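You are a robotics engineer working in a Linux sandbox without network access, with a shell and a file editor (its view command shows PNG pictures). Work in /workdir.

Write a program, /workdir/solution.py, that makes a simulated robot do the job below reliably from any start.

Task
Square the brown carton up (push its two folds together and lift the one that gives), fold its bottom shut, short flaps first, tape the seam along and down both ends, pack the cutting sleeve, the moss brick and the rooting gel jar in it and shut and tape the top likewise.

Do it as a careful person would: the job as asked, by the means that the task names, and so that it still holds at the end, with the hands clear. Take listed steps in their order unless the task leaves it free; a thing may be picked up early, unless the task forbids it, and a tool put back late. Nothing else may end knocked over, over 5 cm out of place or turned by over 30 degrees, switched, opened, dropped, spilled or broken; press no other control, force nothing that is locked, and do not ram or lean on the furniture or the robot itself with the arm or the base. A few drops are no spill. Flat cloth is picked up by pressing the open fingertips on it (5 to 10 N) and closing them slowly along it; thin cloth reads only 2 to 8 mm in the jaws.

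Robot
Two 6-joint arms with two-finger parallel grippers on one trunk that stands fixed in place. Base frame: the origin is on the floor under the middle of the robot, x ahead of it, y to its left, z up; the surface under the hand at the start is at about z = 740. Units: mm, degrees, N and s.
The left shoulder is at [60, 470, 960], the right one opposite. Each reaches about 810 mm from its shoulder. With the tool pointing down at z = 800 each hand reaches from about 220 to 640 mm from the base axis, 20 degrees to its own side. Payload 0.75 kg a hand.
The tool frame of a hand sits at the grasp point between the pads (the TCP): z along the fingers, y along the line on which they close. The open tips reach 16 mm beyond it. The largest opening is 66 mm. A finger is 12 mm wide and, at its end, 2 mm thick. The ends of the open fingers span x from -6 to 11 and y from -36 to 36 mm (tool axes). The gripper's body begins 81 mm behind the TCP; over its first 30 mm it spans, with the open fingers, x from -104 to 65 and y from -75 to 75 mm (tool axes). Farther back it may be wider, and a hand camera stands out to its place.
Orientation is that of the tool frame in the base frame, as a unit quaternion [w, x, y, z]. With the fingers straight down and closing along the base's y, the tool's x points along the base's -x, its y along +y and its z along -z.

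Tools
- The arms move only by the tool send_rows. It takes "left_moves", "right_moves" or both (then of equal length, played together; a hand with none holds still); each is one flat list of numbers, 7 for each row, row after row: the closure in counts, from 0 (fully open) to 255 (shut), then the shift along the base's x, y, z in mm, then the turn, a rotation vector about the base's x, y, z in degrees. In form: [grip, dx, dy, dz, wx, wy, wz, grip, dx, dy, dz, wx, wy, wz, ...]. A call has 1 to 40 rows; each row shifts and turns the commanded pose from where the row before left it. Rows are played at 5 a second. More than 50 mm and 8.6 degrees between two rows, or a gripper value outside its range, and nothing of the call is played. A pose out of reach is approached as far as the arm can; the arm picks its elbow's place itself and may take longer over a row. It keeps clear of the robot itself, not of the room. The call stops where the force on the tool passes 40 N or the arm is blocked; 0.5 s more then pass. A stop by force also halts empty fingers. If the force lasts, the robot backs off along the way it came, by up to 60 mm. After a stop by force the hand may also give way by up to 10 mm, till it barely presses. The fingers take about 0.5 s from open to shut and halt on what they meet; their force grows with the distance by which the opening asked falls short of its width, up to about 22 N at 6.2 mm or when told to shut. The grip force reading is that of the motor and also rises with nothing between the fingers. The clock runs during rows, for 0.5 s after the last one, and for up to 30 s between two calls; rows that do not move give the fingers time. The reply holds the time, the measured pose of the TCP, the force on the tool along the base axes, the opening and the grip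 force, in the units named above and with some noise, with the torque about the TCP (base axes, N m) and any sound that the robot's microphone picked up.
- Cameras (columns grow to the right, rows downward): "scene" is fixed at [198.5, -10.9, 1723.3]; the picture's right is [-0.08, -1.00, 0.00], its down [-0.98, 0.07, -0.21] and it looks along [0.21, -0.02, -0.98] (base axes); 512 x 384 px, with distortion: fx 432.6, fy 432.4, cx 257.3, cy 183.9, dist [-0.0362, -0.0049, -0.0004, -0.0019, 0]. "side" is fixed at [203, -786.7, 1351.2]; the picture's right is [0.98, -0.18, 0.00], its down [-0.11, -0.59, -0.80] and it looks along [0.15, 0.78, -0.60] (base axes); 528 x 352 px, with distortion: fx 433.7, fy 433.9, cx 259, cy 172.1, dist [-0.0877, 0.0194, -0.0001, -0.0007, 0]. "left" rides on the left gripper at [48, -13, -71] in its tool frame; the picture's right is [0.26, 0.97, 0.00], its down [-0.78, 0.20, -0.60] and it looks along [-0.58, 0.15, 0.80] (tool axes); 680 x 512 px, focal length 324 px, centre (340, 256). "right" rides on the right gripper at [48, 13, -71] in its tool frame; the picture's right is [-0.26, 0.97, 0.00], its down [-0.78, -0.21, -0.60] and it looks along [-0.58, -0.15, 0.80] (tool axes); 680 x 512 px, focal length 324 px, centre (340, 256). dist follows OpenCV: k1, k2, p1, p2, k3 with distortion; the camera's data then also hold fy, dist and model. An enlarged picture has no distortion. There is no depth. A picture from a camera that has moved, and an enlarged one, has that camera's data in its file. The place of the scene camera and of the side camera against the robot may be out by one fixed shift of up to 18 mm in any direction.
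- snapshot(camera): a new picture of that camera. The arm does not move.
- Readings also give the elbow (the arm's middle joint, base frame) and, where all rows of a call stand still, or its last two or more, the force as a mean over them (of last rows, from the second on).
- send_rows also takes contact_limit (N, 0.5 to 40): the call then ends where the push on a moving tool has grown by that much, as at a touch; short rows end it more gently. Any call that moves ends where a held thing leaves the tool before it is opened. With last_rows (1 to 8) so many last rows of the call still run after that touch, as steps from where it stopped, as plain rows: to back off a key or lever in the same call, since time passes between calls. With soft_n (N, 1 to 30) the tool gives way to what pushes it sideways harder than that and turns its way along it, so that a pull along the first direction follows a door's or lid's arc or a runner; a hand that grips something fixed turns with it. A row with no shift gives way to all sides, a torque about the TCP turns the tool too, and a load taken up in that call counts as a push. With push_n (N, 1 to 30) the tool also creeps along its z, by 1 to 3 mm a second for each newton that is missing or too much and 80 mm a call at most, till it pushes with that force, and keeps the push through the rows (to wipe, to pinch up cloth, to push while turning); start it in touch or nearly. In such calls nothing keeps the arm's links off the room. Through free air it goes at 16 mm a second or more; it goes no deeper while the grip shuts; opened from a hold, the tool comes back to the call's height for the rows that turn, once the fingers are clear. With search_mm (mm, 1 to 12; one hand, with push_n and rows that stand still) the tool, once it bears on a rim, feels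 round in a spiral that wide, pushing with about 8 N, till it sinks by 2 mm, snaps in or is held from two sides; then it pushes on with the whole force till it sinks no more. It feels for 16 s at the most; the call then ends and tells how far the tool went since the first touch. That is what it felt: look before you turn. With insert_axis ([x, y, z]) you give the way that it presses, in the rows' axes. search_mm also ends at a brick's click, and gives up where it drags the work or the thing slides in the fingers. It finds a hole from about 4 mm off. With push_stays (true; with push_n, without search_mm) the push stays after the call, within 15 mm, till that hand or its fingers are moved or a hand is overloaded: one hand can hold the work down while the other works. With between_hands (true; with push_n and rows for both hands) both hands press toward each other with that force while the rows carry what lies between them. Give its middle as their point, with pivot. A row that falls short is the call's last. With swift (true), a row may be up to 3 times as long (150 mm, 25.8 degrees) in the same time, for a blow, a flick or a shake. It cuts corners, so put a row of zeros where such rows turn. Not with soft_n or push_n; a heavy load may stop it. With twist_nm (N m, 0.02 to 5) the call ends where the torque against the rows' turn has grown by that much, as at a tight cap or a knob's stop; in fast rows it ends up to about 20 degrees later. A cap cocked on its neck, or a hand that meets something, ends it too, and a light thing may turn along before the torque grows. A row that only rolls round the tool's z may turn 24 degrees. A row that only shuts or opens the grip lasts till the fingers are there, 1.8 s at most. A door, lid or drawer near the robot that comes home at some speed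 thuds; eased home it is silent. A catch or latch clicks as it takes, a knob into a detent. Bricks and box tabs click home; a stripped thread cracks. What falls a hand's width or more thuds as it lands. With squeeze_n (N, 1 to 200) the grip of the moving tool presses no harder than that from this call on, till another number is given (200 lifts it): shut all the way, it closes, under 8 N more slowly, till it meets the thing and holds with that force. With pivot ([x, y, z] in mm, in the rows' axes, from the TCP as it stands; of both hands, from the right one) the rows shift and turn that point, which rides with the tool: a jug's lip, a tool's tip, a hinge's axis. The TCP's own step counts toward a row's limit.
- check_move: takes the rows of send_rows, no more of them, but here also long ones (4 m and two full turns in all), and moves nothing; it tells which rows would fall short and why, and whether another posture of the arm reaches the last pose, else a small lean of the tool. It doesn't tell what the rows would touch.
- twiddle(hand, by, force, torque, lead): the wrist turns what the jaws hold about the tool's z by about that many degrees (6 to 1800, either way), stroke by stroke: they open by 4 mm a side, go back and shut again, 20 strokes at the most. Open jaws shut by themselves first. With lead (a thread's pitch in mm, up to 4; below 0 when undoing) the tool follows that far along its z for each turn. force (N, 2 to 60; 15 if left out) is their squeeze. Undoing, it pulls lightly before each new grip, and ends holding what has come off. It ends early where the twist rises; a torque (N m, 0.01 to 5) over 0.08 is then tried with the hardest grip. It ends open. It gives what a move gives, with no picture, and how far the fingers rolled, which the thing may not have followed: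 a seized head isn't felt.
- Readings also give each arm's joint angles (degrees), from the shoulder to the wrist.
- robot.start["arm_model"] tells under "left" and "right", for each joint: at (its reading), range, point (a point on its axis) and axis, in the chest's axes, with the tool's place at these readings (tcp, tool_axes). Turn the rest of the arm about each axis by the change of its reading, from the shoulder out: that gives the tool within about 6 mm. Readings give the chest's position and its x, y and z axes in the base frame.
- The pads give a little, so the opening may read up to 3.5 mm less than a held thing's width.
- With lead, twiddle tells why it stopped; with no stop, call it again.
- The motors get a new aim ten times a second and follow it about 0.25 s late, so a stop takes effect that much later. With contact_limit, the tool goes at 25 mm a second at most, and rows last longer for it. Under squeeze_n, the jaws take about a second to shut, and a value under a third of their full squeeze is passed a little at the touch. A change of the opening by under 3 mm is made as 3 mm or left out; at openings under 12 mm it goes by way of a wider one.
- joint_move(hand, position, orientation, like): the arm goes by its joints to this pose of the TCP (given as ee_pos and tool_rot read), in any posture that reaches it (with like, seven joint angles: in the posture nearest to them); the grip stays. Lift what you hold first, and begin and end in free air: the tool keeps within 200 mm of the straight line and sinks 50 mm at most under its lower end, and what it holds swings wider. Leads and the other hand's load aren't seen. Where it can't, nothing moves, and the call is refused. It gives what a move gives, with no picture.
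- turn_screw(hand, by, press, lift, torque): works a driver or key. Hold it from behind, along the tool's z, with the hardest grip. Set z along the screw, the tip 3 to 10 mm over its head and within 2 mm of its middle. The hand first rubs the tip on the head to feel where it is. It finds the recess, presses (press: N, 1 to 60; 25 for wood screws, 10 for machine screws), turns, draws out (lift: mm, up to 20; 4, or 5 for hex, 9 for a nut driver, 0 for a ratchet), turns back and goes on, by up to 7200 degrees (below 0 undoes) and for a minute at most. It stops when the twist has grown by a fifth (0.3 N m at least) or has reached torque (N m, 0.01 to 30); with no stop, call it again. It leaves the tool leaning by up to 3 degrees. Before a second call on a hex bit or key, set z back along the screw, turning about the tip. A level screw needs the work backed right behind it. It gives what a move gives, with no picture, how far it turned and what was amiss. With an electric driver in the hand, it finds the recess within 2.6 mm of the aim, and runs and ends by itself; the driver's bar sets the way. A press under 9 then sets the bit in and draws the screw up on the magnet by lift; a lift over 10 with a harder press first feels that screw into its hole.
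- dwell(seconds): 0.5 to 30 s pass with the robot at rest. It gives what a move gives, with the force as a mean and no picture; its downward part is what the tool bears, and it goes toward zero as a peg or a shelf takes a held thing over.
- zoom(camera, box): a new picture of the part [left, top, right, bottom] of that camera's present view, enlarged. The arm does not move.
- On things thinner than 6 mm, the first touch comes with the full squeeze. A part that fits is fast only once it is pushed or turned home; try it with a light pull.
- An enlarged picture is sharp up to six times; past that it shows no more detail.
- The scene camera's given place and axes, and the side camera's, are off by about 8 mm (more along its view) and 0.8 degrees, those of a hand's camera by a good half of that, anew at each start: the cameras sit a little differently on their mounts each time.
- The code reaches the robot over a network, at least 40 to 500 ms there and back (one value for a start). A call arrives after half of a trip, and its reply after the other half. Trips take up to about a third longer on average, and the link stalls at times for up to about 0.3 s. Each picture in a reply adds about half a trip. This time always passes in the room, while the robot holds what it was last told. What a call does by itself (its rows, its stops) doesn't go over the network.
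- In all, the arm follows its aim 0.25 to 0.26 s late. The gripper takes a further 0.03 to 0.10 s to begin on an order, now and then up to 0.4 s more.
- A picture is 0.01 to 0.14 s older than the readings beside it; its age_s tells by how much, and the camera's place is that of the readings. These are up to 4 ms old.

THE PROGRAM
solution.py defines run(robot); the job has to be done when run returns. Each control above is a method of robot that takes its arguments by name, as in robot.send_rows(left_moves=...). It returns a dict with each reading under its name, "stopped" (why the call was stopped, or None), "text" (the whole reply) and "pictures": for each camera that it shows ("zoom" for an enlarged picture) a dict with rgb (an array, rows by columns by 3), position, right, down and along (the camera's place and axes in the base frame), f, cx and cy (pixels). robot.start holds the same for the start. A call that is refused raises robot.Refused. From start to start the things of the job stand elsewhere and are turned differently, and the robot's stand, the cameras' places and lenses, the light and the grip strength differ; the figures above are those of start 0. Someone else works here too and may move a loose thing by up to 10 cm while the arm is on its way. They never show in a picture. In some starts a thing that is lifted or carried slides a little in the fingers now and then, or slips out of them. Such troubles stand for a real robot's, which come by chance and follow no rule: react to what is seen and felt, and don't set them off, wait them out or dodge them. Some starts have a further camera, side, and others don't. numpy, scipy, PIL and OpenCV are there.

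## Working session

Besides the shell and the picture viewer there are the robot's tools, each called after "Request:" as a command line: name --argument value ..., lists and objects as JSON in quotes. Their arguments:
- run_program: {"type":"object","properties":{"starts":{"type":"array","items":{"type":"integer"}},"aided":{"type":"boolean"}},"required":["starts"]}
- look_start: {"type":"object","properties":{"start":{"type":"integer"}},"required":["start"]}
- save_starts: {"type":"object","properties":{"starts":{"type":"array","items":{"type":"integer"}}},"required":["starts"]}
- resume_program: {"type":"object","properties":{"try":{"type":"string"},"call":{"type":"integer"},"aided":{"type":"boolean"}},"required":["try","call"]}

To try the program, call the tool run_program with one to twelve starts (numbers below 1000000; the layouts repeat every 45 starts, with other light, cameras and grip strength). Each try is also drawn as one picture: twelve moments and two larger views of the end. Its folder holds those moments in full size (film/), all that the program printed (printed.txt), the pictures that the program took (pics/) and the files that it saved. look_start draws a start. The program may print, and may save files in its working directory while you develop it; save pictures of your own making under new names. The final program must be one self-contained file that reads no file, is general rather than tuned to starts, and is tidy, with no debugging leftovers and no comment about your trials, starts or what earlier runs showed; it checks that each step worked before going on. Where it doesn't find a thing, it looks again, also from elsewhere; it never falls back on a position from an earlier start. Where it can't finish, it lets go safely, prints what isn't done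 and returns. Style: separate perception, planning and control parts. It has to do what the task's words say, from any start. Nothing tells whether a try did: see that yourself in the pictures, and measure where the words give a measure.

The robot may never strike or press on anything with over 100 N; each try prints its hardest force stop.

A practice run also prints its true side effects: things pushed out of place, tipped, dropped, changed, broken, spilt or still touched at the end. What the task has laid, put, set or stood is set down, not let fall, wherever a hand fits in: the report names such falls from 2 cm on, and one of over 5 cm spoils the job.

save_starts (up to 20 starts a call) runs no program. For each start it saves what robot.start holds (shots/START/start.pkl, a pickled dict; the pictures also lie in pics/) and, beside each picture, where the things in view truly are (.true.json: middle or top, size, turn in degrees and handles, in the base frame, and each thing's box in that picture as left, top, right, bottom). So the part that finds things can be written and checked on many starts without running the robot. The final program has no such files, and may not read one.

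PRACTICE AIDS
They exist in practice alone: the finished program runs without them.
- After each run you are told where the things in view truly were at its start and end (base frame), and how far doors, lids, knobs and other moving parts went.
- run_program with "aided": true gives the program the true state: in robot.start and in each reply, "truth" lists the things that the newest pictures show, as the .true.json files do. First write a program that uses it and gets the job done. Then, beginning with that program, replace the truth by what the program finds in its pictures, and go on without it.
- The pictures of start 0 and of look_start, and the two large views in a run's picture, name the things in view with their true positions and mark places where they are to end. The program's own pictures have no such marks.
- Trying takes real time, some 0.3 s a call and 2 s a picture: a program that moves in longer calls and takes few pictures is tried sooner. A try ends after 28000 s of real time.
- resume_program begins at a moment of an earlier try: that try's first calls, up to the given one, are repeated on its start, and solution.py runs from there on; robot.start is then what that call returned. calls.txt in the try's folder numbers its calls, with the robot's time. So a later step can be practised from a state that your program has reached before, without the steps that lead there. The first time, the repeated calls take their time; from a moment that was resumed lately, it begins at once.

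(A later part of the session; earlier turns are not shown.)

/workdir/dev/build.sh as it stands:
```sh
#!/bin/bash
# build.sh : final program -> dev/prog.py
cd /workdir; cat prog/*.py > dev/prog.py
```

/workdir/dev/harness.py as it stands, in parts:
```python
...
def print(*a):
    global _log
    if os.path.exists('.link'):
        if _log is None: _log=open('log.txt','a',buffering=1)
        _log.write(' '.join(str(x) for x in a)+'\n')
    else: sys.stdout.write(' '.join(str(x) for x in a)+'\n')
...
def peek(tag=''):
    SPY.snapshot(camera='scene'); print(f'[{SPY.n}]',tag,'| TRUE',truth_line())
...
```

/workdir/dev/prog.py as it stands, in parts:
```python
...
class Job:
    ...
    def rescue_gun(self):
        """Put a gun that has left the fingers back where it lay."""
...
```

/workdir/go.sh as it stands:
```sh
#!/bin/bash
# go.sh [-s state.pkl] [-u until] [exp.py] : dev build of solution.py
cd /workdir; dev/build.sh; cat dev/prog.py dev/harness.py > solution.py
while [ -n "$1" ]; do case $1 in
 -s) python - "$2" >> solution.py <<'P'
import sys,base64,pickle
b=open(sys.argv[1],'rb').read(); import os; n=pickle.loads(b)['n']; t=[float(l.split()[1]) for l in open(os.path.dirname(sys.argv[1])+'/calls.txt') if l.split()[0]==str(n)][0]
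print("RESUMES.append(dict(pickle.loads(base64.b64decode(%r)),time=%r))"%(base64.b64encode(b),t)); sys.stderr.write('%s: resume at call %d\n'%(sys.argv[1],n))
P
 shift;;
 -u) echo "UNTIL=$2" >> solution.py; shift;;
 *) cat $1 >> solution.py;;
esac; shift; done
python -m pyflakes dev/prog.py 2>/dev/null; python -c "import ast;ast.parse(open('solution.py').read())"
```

```bash
cd /workdir && cat > exp/x.py <<'E'
def experiment(job):
    peek('start'); job.rescue_gun(); peek('rescued'); print('## END')
E
./go.sh -s runs/107_start51/st_c441.pkl exp/x.py; cat prog/44_goods.py
```

```text
# ======================================================================================
# Perception: the goods and the tape gun
# ======================================================================================

class Plan:
    """What several views show on a level plane, as a map seen from above."""

    CELL, TURN = 2.0, 6

    def __init__(self, views, middle, reach, screens=None):
        steps = np.arange(-reach, reach + 1, self.CELL)
        self.points = middle + np.stack(np.meshgrid(steps, steps, [0.0], indexing="ij"), axis=-1)[:, :, 0]
        self.tones, self.shown = [], []
        for view in views:
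            pixels = view.project(self.points)
            shown = view.shows(pixels) & (unit(view.eye - self.points)[..., 2] > 0.35) & (view.depth(self.points) > 40)
            if screens is not None:
                shown &= (screens.hits(view.eye, self.points.reshape(-1, 3)) > 1).reshape(shown.shape)
            self.tones.append(view.tone(view.sample(pixels)))
            self.shown.append(cv2.erode(shown.astype(np.uint8), np.ones((3, 3))).astype(np.float32))
        self.count = sum(self.shown)

    def mean(self, maps):
        """The mean over the views that show each cell."""
        return sum(each * shown for each, shown in zip(maps, self.shown)) / np.maximum(self.count, 1)

    def share(self, belongs):
        return self.mean(belongs(tone) for tone in self.tones)

    def edges(self):
        """For each direction, how clearly the colour changes that way: from 0 to 1."""
        tensors = []
        for tone, shown in zip(self.tones, self.shown):
            channels = np.dstack(chroma(tone)) * np.float32((1.5, 1.0, 1.0))
            gx, gy = (cv2.Sobel(channels, cv2.CV_32F, *order, scale=1 / 8) for order in ((0, 1), (1, 0)))
            a, b = (gx * gx - gy * gy).sum(2), 2 * (gx * gy).sum(2)
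            power = np.hypot(a, b) + 1e-12
            grain = max(0.008, 5 * np.sqrt(np.median(power[shown > 0]))) if shown.any() else 1.0
            tensors.append((a / power, b / power, np.sqrt(power) / (np.sqrt(power) + grain)))
        return [self.mean(strength * np.maximum(a * np.float32(cosd(2 * angle)) + b * np.float32(sind(2 * angle)), 0) ** 2
                          for a, b, strength in tensors) for angle in range(0, 180, self.TURN)]

    def cell(self, points):
        return (points[..., :2] - self.points[0, 0, :2]) / self.CELL

    def value(self, array, points):
        """A map's values at some points, interpolated."""
        cells = self.cell(points).reshape(1, -1, 2)[..., ::-1].astype(np.float32)
        return cv2.remap(array, cells, None, cv2.INTER_LINEAR)[0]


def find_bounds(views):
    """Where the free table top ends: at its near and left edge, and at the foot of the leaflet.

    Each bound is a straight border with bare table on one side, given by its middle and the way it faces.
    """
    plan = Plan(views, vec(480, 130, TABLE), 480)
    edges, bare, (x, y, _) = plan.edges(), plan.share(is_grey), np.moveaxis(plan.points, -1, 0)

    def rate(facing, length, allowed):
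        normal = heading(facing)[:2]
        inside = np.roll(bare, np.round(normal * 7).astype(int), axis=(0, 1))
        evidence = cv2.dilate(edges[round(facing / Plan.TURN) % len(edges)], np.ones((3, 3))) * inside
        half = int(length / 2 / Plan.CELL)
        line = np.zeros((2 * half + 1,) * 2, np.float32)
        cv2.line(line, *(np.round(half + s * half * normal * (1, -1)).astype(int).tolist() for s in (-1, 1)), 1)
        score = cv2.filter2D(evidence.astype(np.float32), -1, line / line.sum(), borderType=cv2.BORDER_CONSTANT) * allowed
        return score.max(), Bound(plan.points.reshape(-1, 3)[score.argmax()], facing)

    return [max((rate(facing + turn, length, allowed) for turn in range(-20, 21, 2)), key=lambda found: found[0])
            for facing, length, allowed in ((180, 400, x < 360), (90, 300, y > 280), (0, 420, (x > 520) & (x < 860)))]


def top_outline(size, is_round):
    """The top face of a good: four stretches of outline points with their normals, and points within."""
    if is_round:
        sides = [[(heading(a) * size[0] / 2, a) for a in range(k, k + 90, 12)] for k in range(0, 360, 90)]
    else:
        sides = [[(Rz(90 * k) @ vec(size[k % 2] / 2, t * size[1 - k % 2] / 2, 0), 90 * k)
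                  for t in np.linspace(-0.85, 0.85, size[1 - k % 2] // 9)] for k in range(4)]
    return sides, np.array([point * scale for side in sides for point, _ in side[::2] for scale in (0.5, 0.85)])


def find_good(name, size, views, middle, reach, screens=None):
    """The best match for a good lying with `size` near `middle`, which is on its floor, and its score."""
    good = Good(name, size, middle, 0.0)
    margin = int(norm(size[:2]) / 2 / Plan.CELL) + 2
    plan = Plan(views, good.top, reach + margin * Plan.CELL, screens)
    colour = plan.share({"cutting sleeve": is_grey, "moss brick": is_green}.get(name, is_yellow))
    edges, (sides, within) = plan.edges(), top_outline(size, good.round)
    wide = [cv2.dilate(each, np.ones((2, 2))) for each in edges]

    def rate(read, maps, yaw):
        """`read` gives a map's value at an offset from the good's middle."""
        along = [np.mean([read(maps[round((angle + yaw) / Plan.TURN) % len(maps)], Rz(yaw) @ point)
                          for point, angle in side], axis=0) for side in sides]
        filled = np.mean([read(colour, point) for point in within @ Rz(yaw).T], axis=0)
        return np.prod(np.add(along, 0.02), axis=0) ** 0.25 * np.minimum(filled / 0.6, 1)

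    def everywhere(array, offset):
        i, j = margin + np.round(offset[:2] / Plan.CELL).astype(int)
        return array[i:i + len(array) - 2 * margin, j:j + len(array) - 2 * margin]

    yaws = [0] if good.round else range(0, 180, 3)
    scores = np.array([rate(everywhere, wide, yaw) for yaw in yaws])
    k, i, j = np.unravel_index(scores.argmax(), scores.shape)
    best, score = climb(lambda x: rate(lambda array, offset: plan.value(array, x + offset)[0], edges, x[2]),
                        [*plan.points[i + margin, j + margin, :2], yaws[k]], (1, 1, 0 if good.round else 1), 2)
    return good._replace(place=vec(*best[:2], middle[2]), yaw=best[2]), score


def lies_in(name, views, carton):
    """Whether views from above show a good's colour in the open carton."""
    plan = Plan(views, carton.centre, 130, carton.boxes())
    inside = (np.abs((plan.points - carton.centre) @ carton.R)[..., :2] < (Carton.LONG / 2 - 6, Carton.SHORT / 2 - 6)).all(axis=-1)
    colour = plan.share({"cutting sleeve": is_grey, "moss brick": is_green}.get(name, is_deep_yellow))
    return np.count_nonzero(inside & (colour > 0.4)) * Plan.CELL ** 2 > 0.3 * np.prod(Good.SIZES[name][:2])


def gun_score(views, shrink):
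    """A function that tells how well a pose of the gun explains the views, or the most that it could."""
    maps = [(view, view.votes(is_red, shrink), view.votes(is_gun, shrink)) for view in views]

    def score(gun, most=False):
        handle, oranges, total = gun.at(Gun.HANDLE), [gun.at(body) for body in Gun.ORANGE], 0.0
        for view, red, both in maps:
            reds = [handle, gun.at(Gun.CORES[1 if (view.eye - gun.p) @ gun.R[:, 2] > 0 else -1])]
            red, both = (np.abs(np.sign(red)),) * 2 if most else (red, both)
            total += view.tally(red, reds) + view.tally(both, reds + oranges)
        return total

    return score


def fit_gun(views, guesses, free=False):
    """The gun's pose near the best of some guesses, and how well it matches; only if `free` may it rise and tip."""
    coarse, fine = gun_score(views, 4), gun_score(views, 2)

    def posed(x):
        return Gun.posed(x[:3], Gun.MIDDLE, *x[3:])

    def improved(gun, score, step):
        steps = step * vec(1, 1, free, 0.6, 0.6 * free, 1.5 * free)
        return posed(climb(lambda x: score(posed(x)), np.r_[gun.at(Gun.MIDDLE), gun.angles], steps, 3)[0])

    best = improved(max((improved(gun, coarse, 10) for gun in sorted(guesses, key=coarse)[-10:]), key=coarse), fine, 2)
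    return best, fine(best) / max(fine(best, most=True), 800)


def find_gun(views, *hints):
    """The gun anywhere in the views, and how well it matches them. It may lie flat, stand on its edge or lean."""
    flat, tipped = [], list(hints)
    for view in views:
        red = (is_red(view.tone(view.image)) & (view.hidden == 0) & ~view.floor).astype(np.uint8)
        _, _, stats, centres = cv2.connectedComponentsWithStats(red)
        for i in np.argsort(-stats[1:, cv2.CC_STAT_AREA])[:1] + 1:
            ray = view.ray(centres[i])

            def at(height):
                return view.eye + ray * (TABLE + height - view.eye[2]) / min(ray[2], -0.1)

            for yaw, local in itertools.product(range(-180, 180, 20), (vec(0, 0, 0), Gun.HUB)):
                flat += [Gun.posed(at(50) - up(50 - Gun.HALF_WIDTH), local, yaw, 0, roll) for roll in (0, 180)]
                tipped += [Gun.posed(at(max(30, 30 + (217 - local[0]) * sind(pitch))), local, yaw, pitch, roll)
                           for pitch in (-12, 25, 45, 70) for roll in range(0, 360, 90)]
    if not flat:
        return None, 0.0
    lying, score = fit_gun(views, flat), gun_score(views, 2)
    if lying[1] > 0.85:
        return lying
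    other = fit_gun(views, tipped, free=True)
    return other if score(other[0]) > 1.15 * score(lying[0]) else lying


def find_held_gun(view, tool, guess):
    """The gun's pose in the tool, where it can slide and pivot between the pads, and how well the view matches."""
    votes = view.votes(is_gun, 2)

    def held(x):
        """`x` is the roller's shift along the tool's x and z, and the grip's along its x."""
        R = Ry(atand(x[0] - x[2], Gun.ROLLER[0])) @ guess.R
        return Gun(guess.at(Gun.ROLLER) + vec(x[0], 0, x[1]) - R @ Gun.ROLLER, R)

    def score(x, votes=votes):
        gun = held(x).carried(*tool)
        return view.tally(votes, [gun.at(body) for body in (Gun.HANDLE, *Gun.ORANGE)]) - 0.5 * x[2] ** 2

    start = max((vec(x, z, 0) for x in range(-80, 81, 10) for z in range(-30, 41, 10)), key=score)
    best, value = climb(score, start, (4, 4, 4), 4)
    return held(best), value / max(score(best, np.abs(np.sign(votes))), 200)

runs/107_start51/st_c441.pkl: resume at call 441
```

Request:
resume_program --try "107_start51" --call 441 --aided true

```text
start 51: the program ran to its end; ended at 1251 s after 137 calls; force stops 0; side effects: tape gun is still touched; picture: runs/110_start51/film.png
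truly, at the start (base frame, mm): brown carton middle [418.0, -122.0, 742.0], turned -89.0 degrees; cutting sleeve middle [556.0, 116.0, 759.0], turned -87.0 degrees; brown carton inside top [373.0, -123.0, 818.0], turned -89.0 degrees; moss brick middle [456.0, 181.0, 756.0], turned -109.0 degrees; rooting gel jar middle [368.0, 142.0, 760.0], turned -94.0 degrees; brown carton back bottom flap middle [332.0, -274.0, 751.0], turned to 0.0 degrees (shut 90.0, open 0.0); brown carton back wall middle [421.0, -272.0, 751.0], turned to 178.0 degrees (shut 90.0, open 0.0); brown carton front bottom flap middle [329.0, -124.0, 742.0], turned to 0.0 degrees (shut 90.0, open 0.0); brown carton right bottom flap middle [337.0, -309.0, 744.0], turned to -0.0 degrees (shut 90.0, open 0.0); brown carton right wall middle [422.0, -307.0, 744.0], turned to 2.0 degrees (shut 90.0, open 0.0); brown carton left bottom flap middle [332.0, -89.0, 748.0], turned to 0.0 degrees (shut 90.0, open 0.0); brown carton left wall middle [417.0, -87.0, 748.0], turned to 2.0 degrees (shut 90.0, open 0.0); brown carton back top flap middle [510.0, -270.0, 751.0], turned to 0.0 degrees (shut 90.0, open 0.0); brown carton right top flap middle [507.0, -305.0, 744.0], turned to -0.0 degrees (shut 90.0, open 0.0); brown carton front top flap middle [507.0, -120.0, 742.0], turned to 0.0 degrees (shut 90.0, open 0.0); brown carton left top flap middle [502.0, -85.0, 748.0], turned to 0.0 degrees (shut 90.0, open 0.0)
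truly, at the end (base frame, mm): brown carton middle [450.0, -41.0, 866.0], turned 89.0 degrees; cutting sleeve middle [561.0, 277.0, 759.0], turned -1.0 degrees; brown carton inside top [373.0, -41.0, 911.0], turned 89.0 degrees; moss brick middle [436.0, 247.0, 756.0], turned 0.0 degrees; rooting gel jar middle [358.0, 247.0, 760.0], turned -94.0 degrees; brown carton right bottom flap middle [375.0, 31.0, 909.0], turned to 96.3 degrees (shut 90.0, open 0.0); brown carton left bottom flap middle [371.0, -116.0, 911.0], turned to 93.0 degrees (shut 90.0, open 0.0); brown carton back bottom flap middle [334.0, -44.0, 917.0], turned to 90.4 degrees (shut 90.0, open 0.0); brown carton right wall middle [374.0, 69.0, 866.0], turned to 91.4 degrees (shut 90.0, open 0.0); brown carton front bottom flap middle [412.0, -41.0, 917.0], turned to 90.5 degrees (shut 90.0, open 0.0); brown carton left wall middle [372.0, -154.0, 866.0], turned to 91.4 degrees (shut 90.0, open 0.0); brown carton back wall middle [296.0, -44.0, 866.0], turned to 88.6 degrees (shut 90.0, open 0.0); brown carton right top flap middle [374.0, 69.0, 782.0], turned to 0.0 degrees (shut 90.0, open 0.0); brown carton left top flap middle [372.0, -154.0, 782.0], turned to -0.0 degrees (shut 90.0, open 0.0); brown carton back top flap middle [297.0, -44.0, 778.0], turned to 0.9 degrees (shut 90.0, open 0.0); brown carton front top flap middle [450.0, -41.0, 778.0], turned to 0.0 degrees (shut 90.0, open 0.0)
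truly, parts that move: brown carton back bottom flap turns from 90 (shut) to 0 (open) degrees: 0 at the start, 0 to 90.5 on the way, 90.4 at the end; brown carton back wall turns from 90 (shut) to 0 (open) degrees: 178 at the start, 88.6 to 178 on the way, 88.6 at the end; brown carton front bottom flap turns from 90 (shut) to 0 (open) degrees: 0 at the start, 0 to 90.5 on the way, 90.5 at the end; brown carton right bottom flap turns from 90 (shut) to 0 (open) degrees: -0 at the start, -0 to 96.3 on the way, 96.3 at the end; brown carton right wall turns from 90 (shut) to 0 (open) degrees: 2 at the start, 2 to 91.4 on the way, 91.4 at the end; brown carton left bottom flap turns from 90 (shut) to 0 (open) degrees: 0 at the start, 0 to 93 on the way, 93 at the end; brown carton left wall turns from 90 (shut) to 0 (open) degrees: 2 at the start, 2 to 91.4 on the way, 91.4 at the end; brown carton back top flap turns from 90 (shut) to 0 (open) degrees: 0 at the start, 0 to 1 on the way, 0.9 at the end
```

```bash
cd /workdir && cat runs/110_start51/log.txt | cut -c1-220
```

```text
[442] start | TRUE babof=90 batf=1 carton[450, -41, 866] y89 t90 sleeve[561, 277, 759] y-1 t0 fbof=90 lbof=93 brick[436, 247, 756] y0 t0 gun[217, -452, 768] y74 t115 rbof=96 jar[358, 247, 760] y-94 t0
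[443] OFF left q [  6. -17. 107.   1.  90.   4.] goal [  7. -15. 100.   1.  95.   6.]
[447] OFF right q [-43.   4.  97.  30.  92. -10.] goal [-26.   1.  77.   9. 108.   6.]
[456] gun [335.8 -79.  769. ] [ 66.  -0. 180.] 0.02 err [164.7 438.5   1. ]
[456] gun [ 202.2 -412.   777.7] [140.  -15.3  11.2] 0.1 err [-89.   75.   34.5]
[460] gun [335.8 -79.  769. ] [ 66.  -0. 180.] 0.02 err [164.7 438.5   1. ]
[460] gun [ 202.2 -412.   777.7] [140.  -15.3  11.2] 0.1 err [-89.   75.   34.5]
[464] gun [328.6 -75.5 769. ] [ 72.  -0. 180.] 0.02 err [150.1 446.9   1. ]
[464] gun [ 202.2 -412.   777.7] [140.  -15.3  11.2] 0.1 err [-89.   75.   34.5]
Trying to put the tape gun back: the tape gun is not to be seen.
[464] > recover
[473] EST 0 [372.5 -38.9 867.3  90.   91.4] [90.4 97.2 89.7 94.8] 0.58
[482] gun [ 203.3 -412.7  769. ] [145.  -0. 180.] 0.01 err [-73.6  99.2   1. ]
[482] gun [ 197.4 -413.9  767.2] [140.  -36.   11.2] 0.07 err [-83.2  64.2  49.9]
[486] gun [ 203.3 -412.7  769. ] [145.  -0. 180.] 0.01 err [-73.6  99.2   1. ]
[486] gun [ 197.4 -413.9  767.2] [140.  -36.   11.2] 0.07 err [-83.2  64.2  49.9]
[490] gun [ 203.3 -412.7  769. ] [145.  -0. 180.] 0.01 err [-73.6  99.2   1. ]
[490] gun [ 197.4 -413.9  767.2] [140.  -36.   11.2] 0.07 err [-83.2  64.2  49.9]
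Trying to put the tape gun back: the tape gun is not to be seen.
[490] > recover
[499] EST 0 [373.2 -39.3 866.6  89.8  91.3] [89.7 97.2 88.5 94.8] 0.57
[508] gun [336.5 -75.2 769. ] [ 66.  -0. 180.] 0.01 err [166.3 442.3   2. ]
[508] gun [ 214.2 -416.4  798.6] [140.  -12.   11.2] 0.06 err [-77.   71.4  52. ]
[512] gun [336.5 -75.2 769. ] [ 66.  -0. 180.] 0.01 err [166.3 442.3   2. ]
[512] gun [ 214.2 -416.4  798.6] [140.  -12.   11.2] 0.06 err [-77.   71.4  52. ]
[516] gun [331.2 -65.2 769. ] [ 72.  -0. 180.] 0.01 err [153.8 457.2   2. ]
[516] gun [ 214.2 -416.4  798.6] [140.  -12.   11.2] 0.06 err [-77.   71.4  52. ]
Trying to put the tape gun back: the tape gun is not to be seen.
[516] > recover
[525] EST 0 [373.5 -38.6 866.8  89.9  91.2] [91.2 97.2 88.8 94.8] 0.57
[534] gun [314.3 -67.7 769. ] [ 86.  -0. 180.] 0.01 err [118.3 462.8   2. ]
[534] gun [321.5 -62.1 752.8] [ 86. -18. 105.] 0.01 err [111.6 460.   27.4]
[538] gun [314.3 -67.7 769. ] [ 86.  -0. 180.] 0.01 err [118.3 462.8   2. ]
[538] gun [321.5 -62.1 752.8] [ 86. -18. 105.] 0.01 err [111.6 460.   27.4]
[542] gun [329.7 -70.2 769. ] [ 72.  -0. 180.] 0.01 err [152.3 452.1   2. ]
[542] gun [321.5 -62.1 752.8] [ 86. -18. 105.] 0.01 err [111.6 460.   27.4]
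Trying to put the tape gun back: the tape gun is not to be seen.
[542] > recover
[551] EST 0 [373.5 -38.5 867.   89.9  91.3] [90.8 97.2 88.8 94.8] 0.57
[560] gun [ 201.  -415.4  769. ] [143.  -0. 180.] -0.01 err [-72.7  98.4   2. ]
[560] gun [ 218.4 -416.2  818.7] [ 140.    -6.  -168.8] 0.02 err [-52.1 100.   56.7]
[564] gun [ 201.  -415.4  769. ] [143.  -0. 180.] -0.01 err [-72.7  97.4   2. ]
[564] gun [ 218.4 -416.2  818.7] [ 140.    -6.  -168.8] 0.02 err [-52.1  99.   56.7]
[568] gun [425.4 -69.6 769. ] [100.  -0.   0.] 0.01 err [174.1 456.9   2. ]
[568] gun [ 218.4 -416.2  818.7] [ 140.    -6.  -168.8] 0.02 err [-52.1  99.   56.7]
Trying to put the tape gun back: the tape gun is not to be seen.
[568] > recover
[577] EST 0 [374.1 -39.  866.6  89.8  91.3] [90.2 97.2 87.5 94.8] 0.57
## FAILED
Traceback (most recent call last):
  File "solution.py", line 2644, in run
    if 'experiment' in globals() and R: return experiment(job)
  File "solution.py", line 2658, in experiment
    peek('start'); job.rescue_gun(); peek('rescued'); print('## END')
  File "solution.py", line 2433, in rescue_gun
    self.attempt("put the tape gun back", act, lambda: not self.gun_astray, 5)
  File "solution.py", line 2098, in attempt
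    raise GiveUp(f"could not {what}")
<run_path>.GiveUp: could not put the tape gun back
[578] error | TRUE babof=90 batf=1 carton[450, -41, 866] y89 t90 sleeve[561, 277, 759] y-1 t0 fbof=90 lbof=93 brick[436, 247, 756] y0 t0 rbof=96 jar[358, 247, 760] y-94 t0
```

View /workdir/runs/110_start51/film.png

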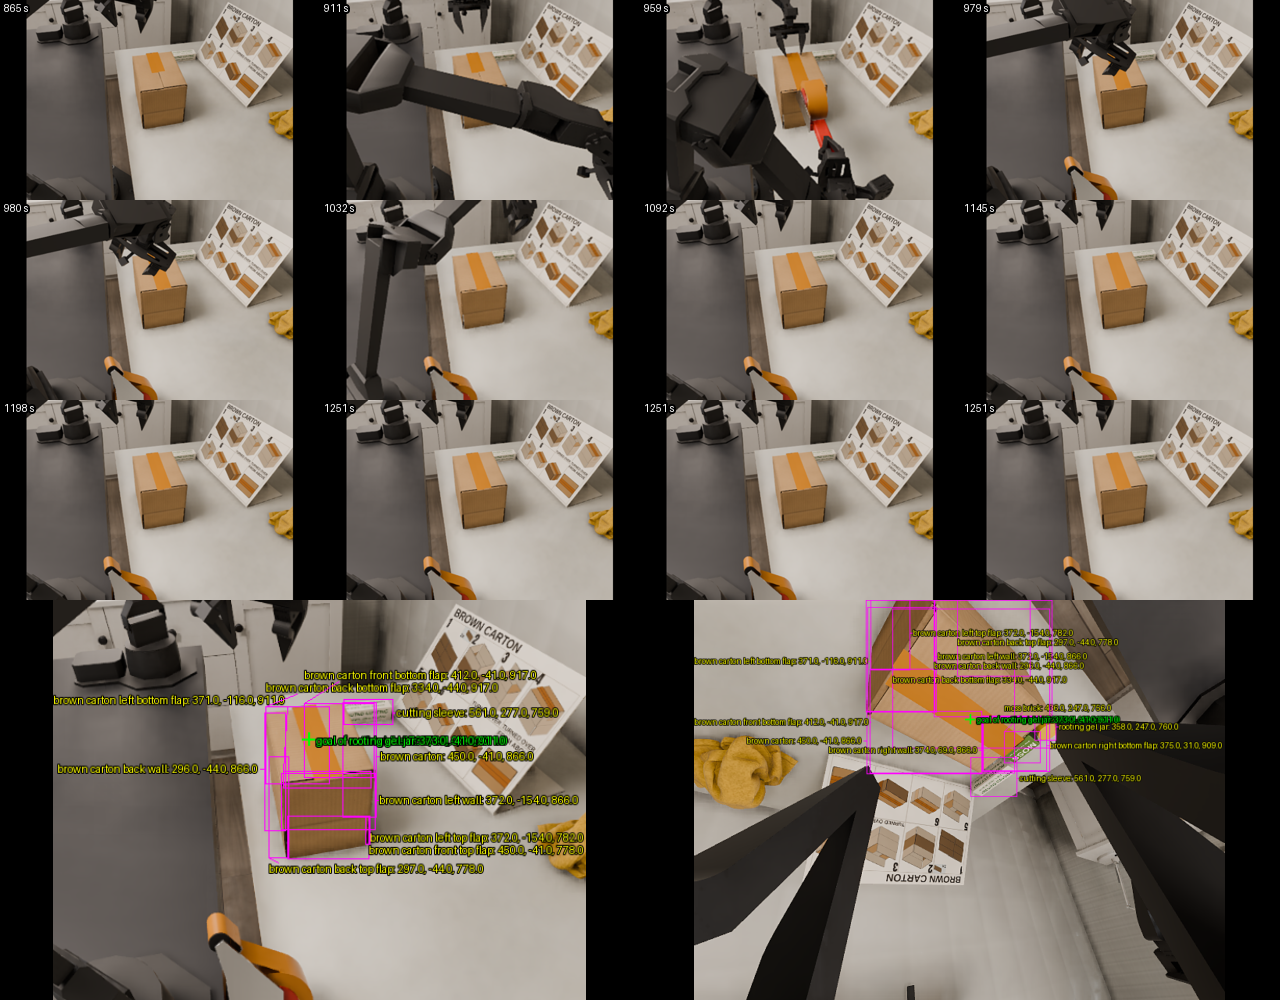

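```bash
cd /workdir && for f in runs/10[0-9]_start*/log.txt; do grep -H "DROPPED\|landed" $f | sed 's/runs\///; s/\/log.txt//' | sed -E 's/(landed).*(gun\[[^]]*\] y[-0-9]* t[0-9]*).*/\1 \2/' | cut -c1-110; done; grep -H "left the tool" runs/09*_start*/log.txt runs/107*/log.txt | grep -v "row 29" | cut -c1-120
```

```text
100_start21:[335] DROPPED at [ 372. -211. 1163.] -> [ 377. -274. 1147.]
100_start21:[345] landed gun[363, -259, 827] y-108 t90
101_start41:[407] DROPPED at [ 371. -410.  953.] -> [ 386. -410.  931.]
101_start41:[417] landed gun[383, -274, 786] y86 t90
102_start21:[337] DROPPED at [ 365. -209. 1163.] -> [ 368. -270. 1150.]
102_start21:[347] landed gun[263, -295, 798] y-63 t25
102_start21:[514] DROPPED at [ 373. -510. 1005.] -> [ 379. -419. 1119.]
102_start21:[524] landed gun[277, -107, 789] y-66 t90
103_start41:[402] DROPPED at [ 363. -402.  948.] -> [ 379. -401.  939.]
103_start41:[412] landed gun[375, -265, 786] y89 t90
103_start41:[535] DROPPED at [ 585. -582. 1047.] -> [ 470. -645.  883.]
103_start41:[545] landed | TRUE babof=90 batf=1 carton[307, -43, 866] y-90 t90 sleeve[573, 249, 759] y-1 t0 fb
103_start41:[618] DROPPED at [ 373. -346. 1088.] -> [ 387. -407. 1000.]
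103_start41:[628] landed | TRUE babof=90 batf=1 carton[307, -44, 866] y-90 t90 sleeve[573, 249, 759] y-1 t0 fb
104_start7:[369] DROPPED at [ 489. -683. 1054.] -> [ 484. -683.  988.]
104_start7:[379] landed | TRUE babof=91 batf=1 carton[445, -48, 866] y89 t90 sleeve[546, 257, 759] y-91 t0 fbo
105_start21:[531] DROPPED at [390.   8. 979.] -> [393.  21. 980.]
105_start21:[532] landed | TRUE babof=90 batf=1 carton[449, 34, 792] y-90 t90 sleeve[374, 34, 767] y-50 t0 fbo
105_start21:[566] DROPPED at [392.  30. 970.] -> [406.  41. 884.]
105_start21:[567] landed | TRUE babof=90 batf=1 carton[449, 34, 792] y-90 t90 sleeve[374, 34, 767] y-50 t0 fbo
105_start21:[600] DROPPED at [347.  32. 979.] -> [349.  42. 962.]
105_start21:[601] landed | TRUE babof=90 batf=1 carton[446, 34, 792] y-90 t90 sleeve[373, 34, 766] y-50 t0 fbo
106_start7:[552] DROPPED at [551. 232. 780.] -> [465. 114. 989.]
106_start7:[553] landed | TRUE babof=90 batf=1 carton[443, 25, 792] y-91 t90 sleeve[511, 153, 759] y-44 t180 f
106_start7:[627] DROPPED at [462. 252. 775.] -> [459. 246. 849.]
106_start7:[628] landed | TRUE babof=90 carton[443, 25, 792] y-91 t90 sleeve[364, 47, 765] y4 t174 fbof=90 ftf
106_start7:[690] DROPPED at [376. 249. 781.] -> [375. 246. 839.]
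106_start7:[691] landed | TRUE babof=90 carton[443, 25, 792] y-91 t90 sleeve[364, 47, 765] y4 t174 fbof=90 ftf
runs/090_start33/log.txt:[883] STOPPED stopped in row 6 (right hand): the held thing left the tool; the commanded pose i
runs/090_start33/log.txt:Trying to tape the seam: stopped in row 6 (right hand): the held thing left the tool; the comma
runs/098_start39/log.txt:[131] STOPPED stopped in row 6 (left hand): the held thing left the tool; the commanded pose is
runs/098_start39/log.txt:Trying to put the rooting gel jar aside: stopped in row 6 (left hand): the held thing left the 
runs/098_start8/log.txt:[134] STOPPED stopped in row 6 (left hand): the held thing left the tool; the commanded pose is 
runs/098_start8/log.txt:Trying to put the rooting gel jar aside: stopped in row 6 (left hand): the held thing left the t
runs/099_start13/log.txt:[460] STOPPED stopped in row 13 (right hand): the held thing left the tool; the commanded pose 
runs/099_start13/log.txt:Trying to tape the seam: stopped in row 13 (right hand): the held thing left the tool; the comm
runs/099_start8/log.txt:[335] STOPPED stopped in row 28 (right hand): the held thing left the tool; the commanded pose i
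runs/099_start8/log.txt:Trying to tape the seam: stopped in row 28 (right hand): the held thing left the tool; the comma
runs/107_start47/log.txt:[313] STOPPED stopped in row 7 (right hand): the held thing left the tool; the commanded pose i
runs/107_start47/log.txt:Trying to tape the seam: stopped in row 7 (right hand): the held thing left the tool; the comma
runs/107_start51/log.txt:[429] STOPPED stopped in row 14 (right hand): the held thing left the tool; the commanded pose 
runs/107_start51/log.txt:Trying to tape the seam: stopped in row 14 (right hand): the held thing left the tool; the comm
```

```bash
cd /workdir && for p in "090_start33 883" "099_start13 460" "099_start8 335" "107_start47 313" "107_start51 429"; do set -- $p; echo "== $1"; grep -n "" runs/$1/log.txt | grep -B7 -A6 "\[$2\] STOPPED" | cut -d: -f2- | cut -c1-170 | grep -v "^Trying"; awk -v n=$2 '$1>=n-4 && $1<=n' runs/$1/calls.txt | cut -c1-100; done
```

```text
== 090_start33
[855] > turn 270
[868] EST 0 [375.6 -39.9 793.2 270.1  90.4] [90.  93.8 91.5 92.5] 0.55
[870] bare 105
[872] bare 105
[872] > tape_half 0
[873] > fetch_gun
[877] gun [ 376.4 -555.3  769. ] -11.5 0.94 err [ 1.4 -0.5  0. ]
[883] STOPPED stopped in row 6 (right hand): the held thing left the tool; the commanded pose is now the measured one
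[883] > recover
[892] EST 0 [374.8 -40.1 793.5  90.2  90.3] [89.2 92.5 90.  93.8] 0.59
[894] bare 105
[896] bare 105
[896] > tape_half 2
879 1982.1 s send_rows
880 1983.3 s send_rows
881 1984.1 s send_rows
882 1989.1 s send_rows
883 1991.3 s send_rows
== 099_start13
[431] > turn 270
[442] EST 0 [373.  -40.9 868.3 270.4  89.6] [91.2 96.5 90.5 96.5] 0.72
[444] bare 132
[446] bare 132
[446] > tape_half 0
[447] > fetch_gun
[450] gun [ 297.3 -625.1  769. ] 12.0 0.94 err [3.4 2.4 0. ]
[460] STOPPED stopped in row 13 (right hand): the held thing left the tool; the commanded pose is now the measured one
[460] > recover
[469] EST 0 [372.8 -41.5 869.   90.3  89.7] [90.  96.5 90.5 96.5] 0.67 ERR [-2.2 -0.7  3.   0.9  0. ] [-0.7  0.6 -0.1  0.2]
[471] bare 129
[473] bare 129
[473] > tape_half 2
456 1015.2 s send_rows
457 1016.0 s send_rows
458 1016.9 s send_rows
459 1021.9 s send_rows
460 1026.0 s send_rows
== 099_start8
[299] EST 0 [370.4 -40.9 865.8  88.8  91.1] [53.5 96.2 53.4 96.9] 0.79
[299] > tape_half 0
[300] > fetch_gun
[303] gun [ 358.9 -653.4  769. ] 0.5 0.94 err [-2.2 -1.5  0. ]
[322] held [ 2.5 -1.5 18.8] [ 40.3 -33.5 232.5] 0.9 true [ 6.   0.3 15.6] [ 40.2 -36.3 229.1]
[328] held [ 1.5 -1.5 24.4] [ 42.3 -33.5 237.5] 0.9 true [ 7.  -0.2 19.2] [ 43.4 -35.8 232.5]
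[332] held [ 1.5 -1.5 25.2] [ 41.3 -33.5 238.5] 0.85 true [ 8.7 -0.3 20.2] [ 43.5 -36.6 233.7]
[335] STOPPED stopped in row 28 (right hand): the held thing left the tool; the commanded pose is now the measured one
[335] > recover
[340] OFF left q [57.  2. 66.  6. 89.  5.] goal [55.  0. 73.  8. 87.  3.]
[345] EST 0 [369.6 -40.1 866.4  89.2  90.8] [90.1 96.2 89.6 96.9] 0.68
[347] bare 48
[349] bare 48
331 738.3 s snapshot
332 738.6 s snapshot
333 747.5 s send_rows
334 756.2 s send_rows
335 762.9 s send_rows
== 107_start47
[273] > turn 90
[286] EST 0 [369.4 -42.9 865.7  42.1  92.4] [53.5 95.2 53.6 95.4] 0.74
[286] > turn 90
[299] EST 0 [372.  -41.2 863.8  90.6  89. ] [53.1 95.2 55.1 95.4] 0.77
[299] > tape_half 0
[300] > lift_gun
[305] gun [ 363.1 -582.   769. ] [23.3 -0.   0. ] 0.96 err [4.5 0.9 0. ]
[313] STOPPED stopped in row 7 (right hand): the held thing left the tool; the commanded pose is now the measured one
[313] > recover
[322] EST 0 [373.  -40.2 864.   90.7  88.9] [53.  95.2 56.  95.4] 0.75
[327] gun [ 368.4 -586.4  769. ] [25.7 -0.   0. ] 0.9 err [7.6 3.3 0. ]
[333] gun [ 368.1 -587.5  769. ] [25.4 -0.   0. ] 0.89 err [7.6 1.8 0. ]
[333] > lift_gun
309 695.2 s send_rows
310 696.5 s send_rows
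311 697.5 s send_rows
312 702.8 s send_rows
313 705.7 s send_rows
== 107_start51
[391] bare 132
[391] > tape_half 0
[392] > lift_gun
[395] gun [ 382.1 -542.1  769. ] [-17.3  -0.    0. ] 0.94 err [-0.8  1.4  0. ]
[416] held [ 4.5 -1.5 18.5] [ 43.3 -33.5 232. ] 0.93 true [ 5.5  0.2 15.4] [ 43.2 -32.6 228.9]
[422] held [ 4.5 -1.5 20.5] [ 43.3 -33.5 234. ] 0.91 true [ 6.6 -0.9 15.2] [ 44.9 -35.5 228.4]
[426] held [ 5.5 -1.5 20.3] [ 43.3 -33.5 234. ] 0.86 true [ 6.9  0.3 16. ] [ 46.7 -33.5 229. ]
[429] STOPPED stopped in row 14 (right hand): the held thing left the tool; the commanded pose is now the measured one
[429] thud
[429] > recover
[434] OFF left q [58.  2. 66.  2. 88.  1.] goal [57.  1. 72.  4. 86.  0.]
[441] EST 0 [372.8 -39.  866.9  89.8  91.4] [91.3 97.2 90.5 94.8] 0.57
[443] bare 48
425 931.8 s snapshot
426 932.0 s snapshot
427 940.7 s send_rows
428 949.4 s send_rows
429 953.1 s send_rows
```

```bash
cd /workdir && ./go.sh && df -h /workdir | tail -1 && du -sh runs
```

```text
/dev/vda        252G  8.5G   73G  11% /
6.6G	runs
```

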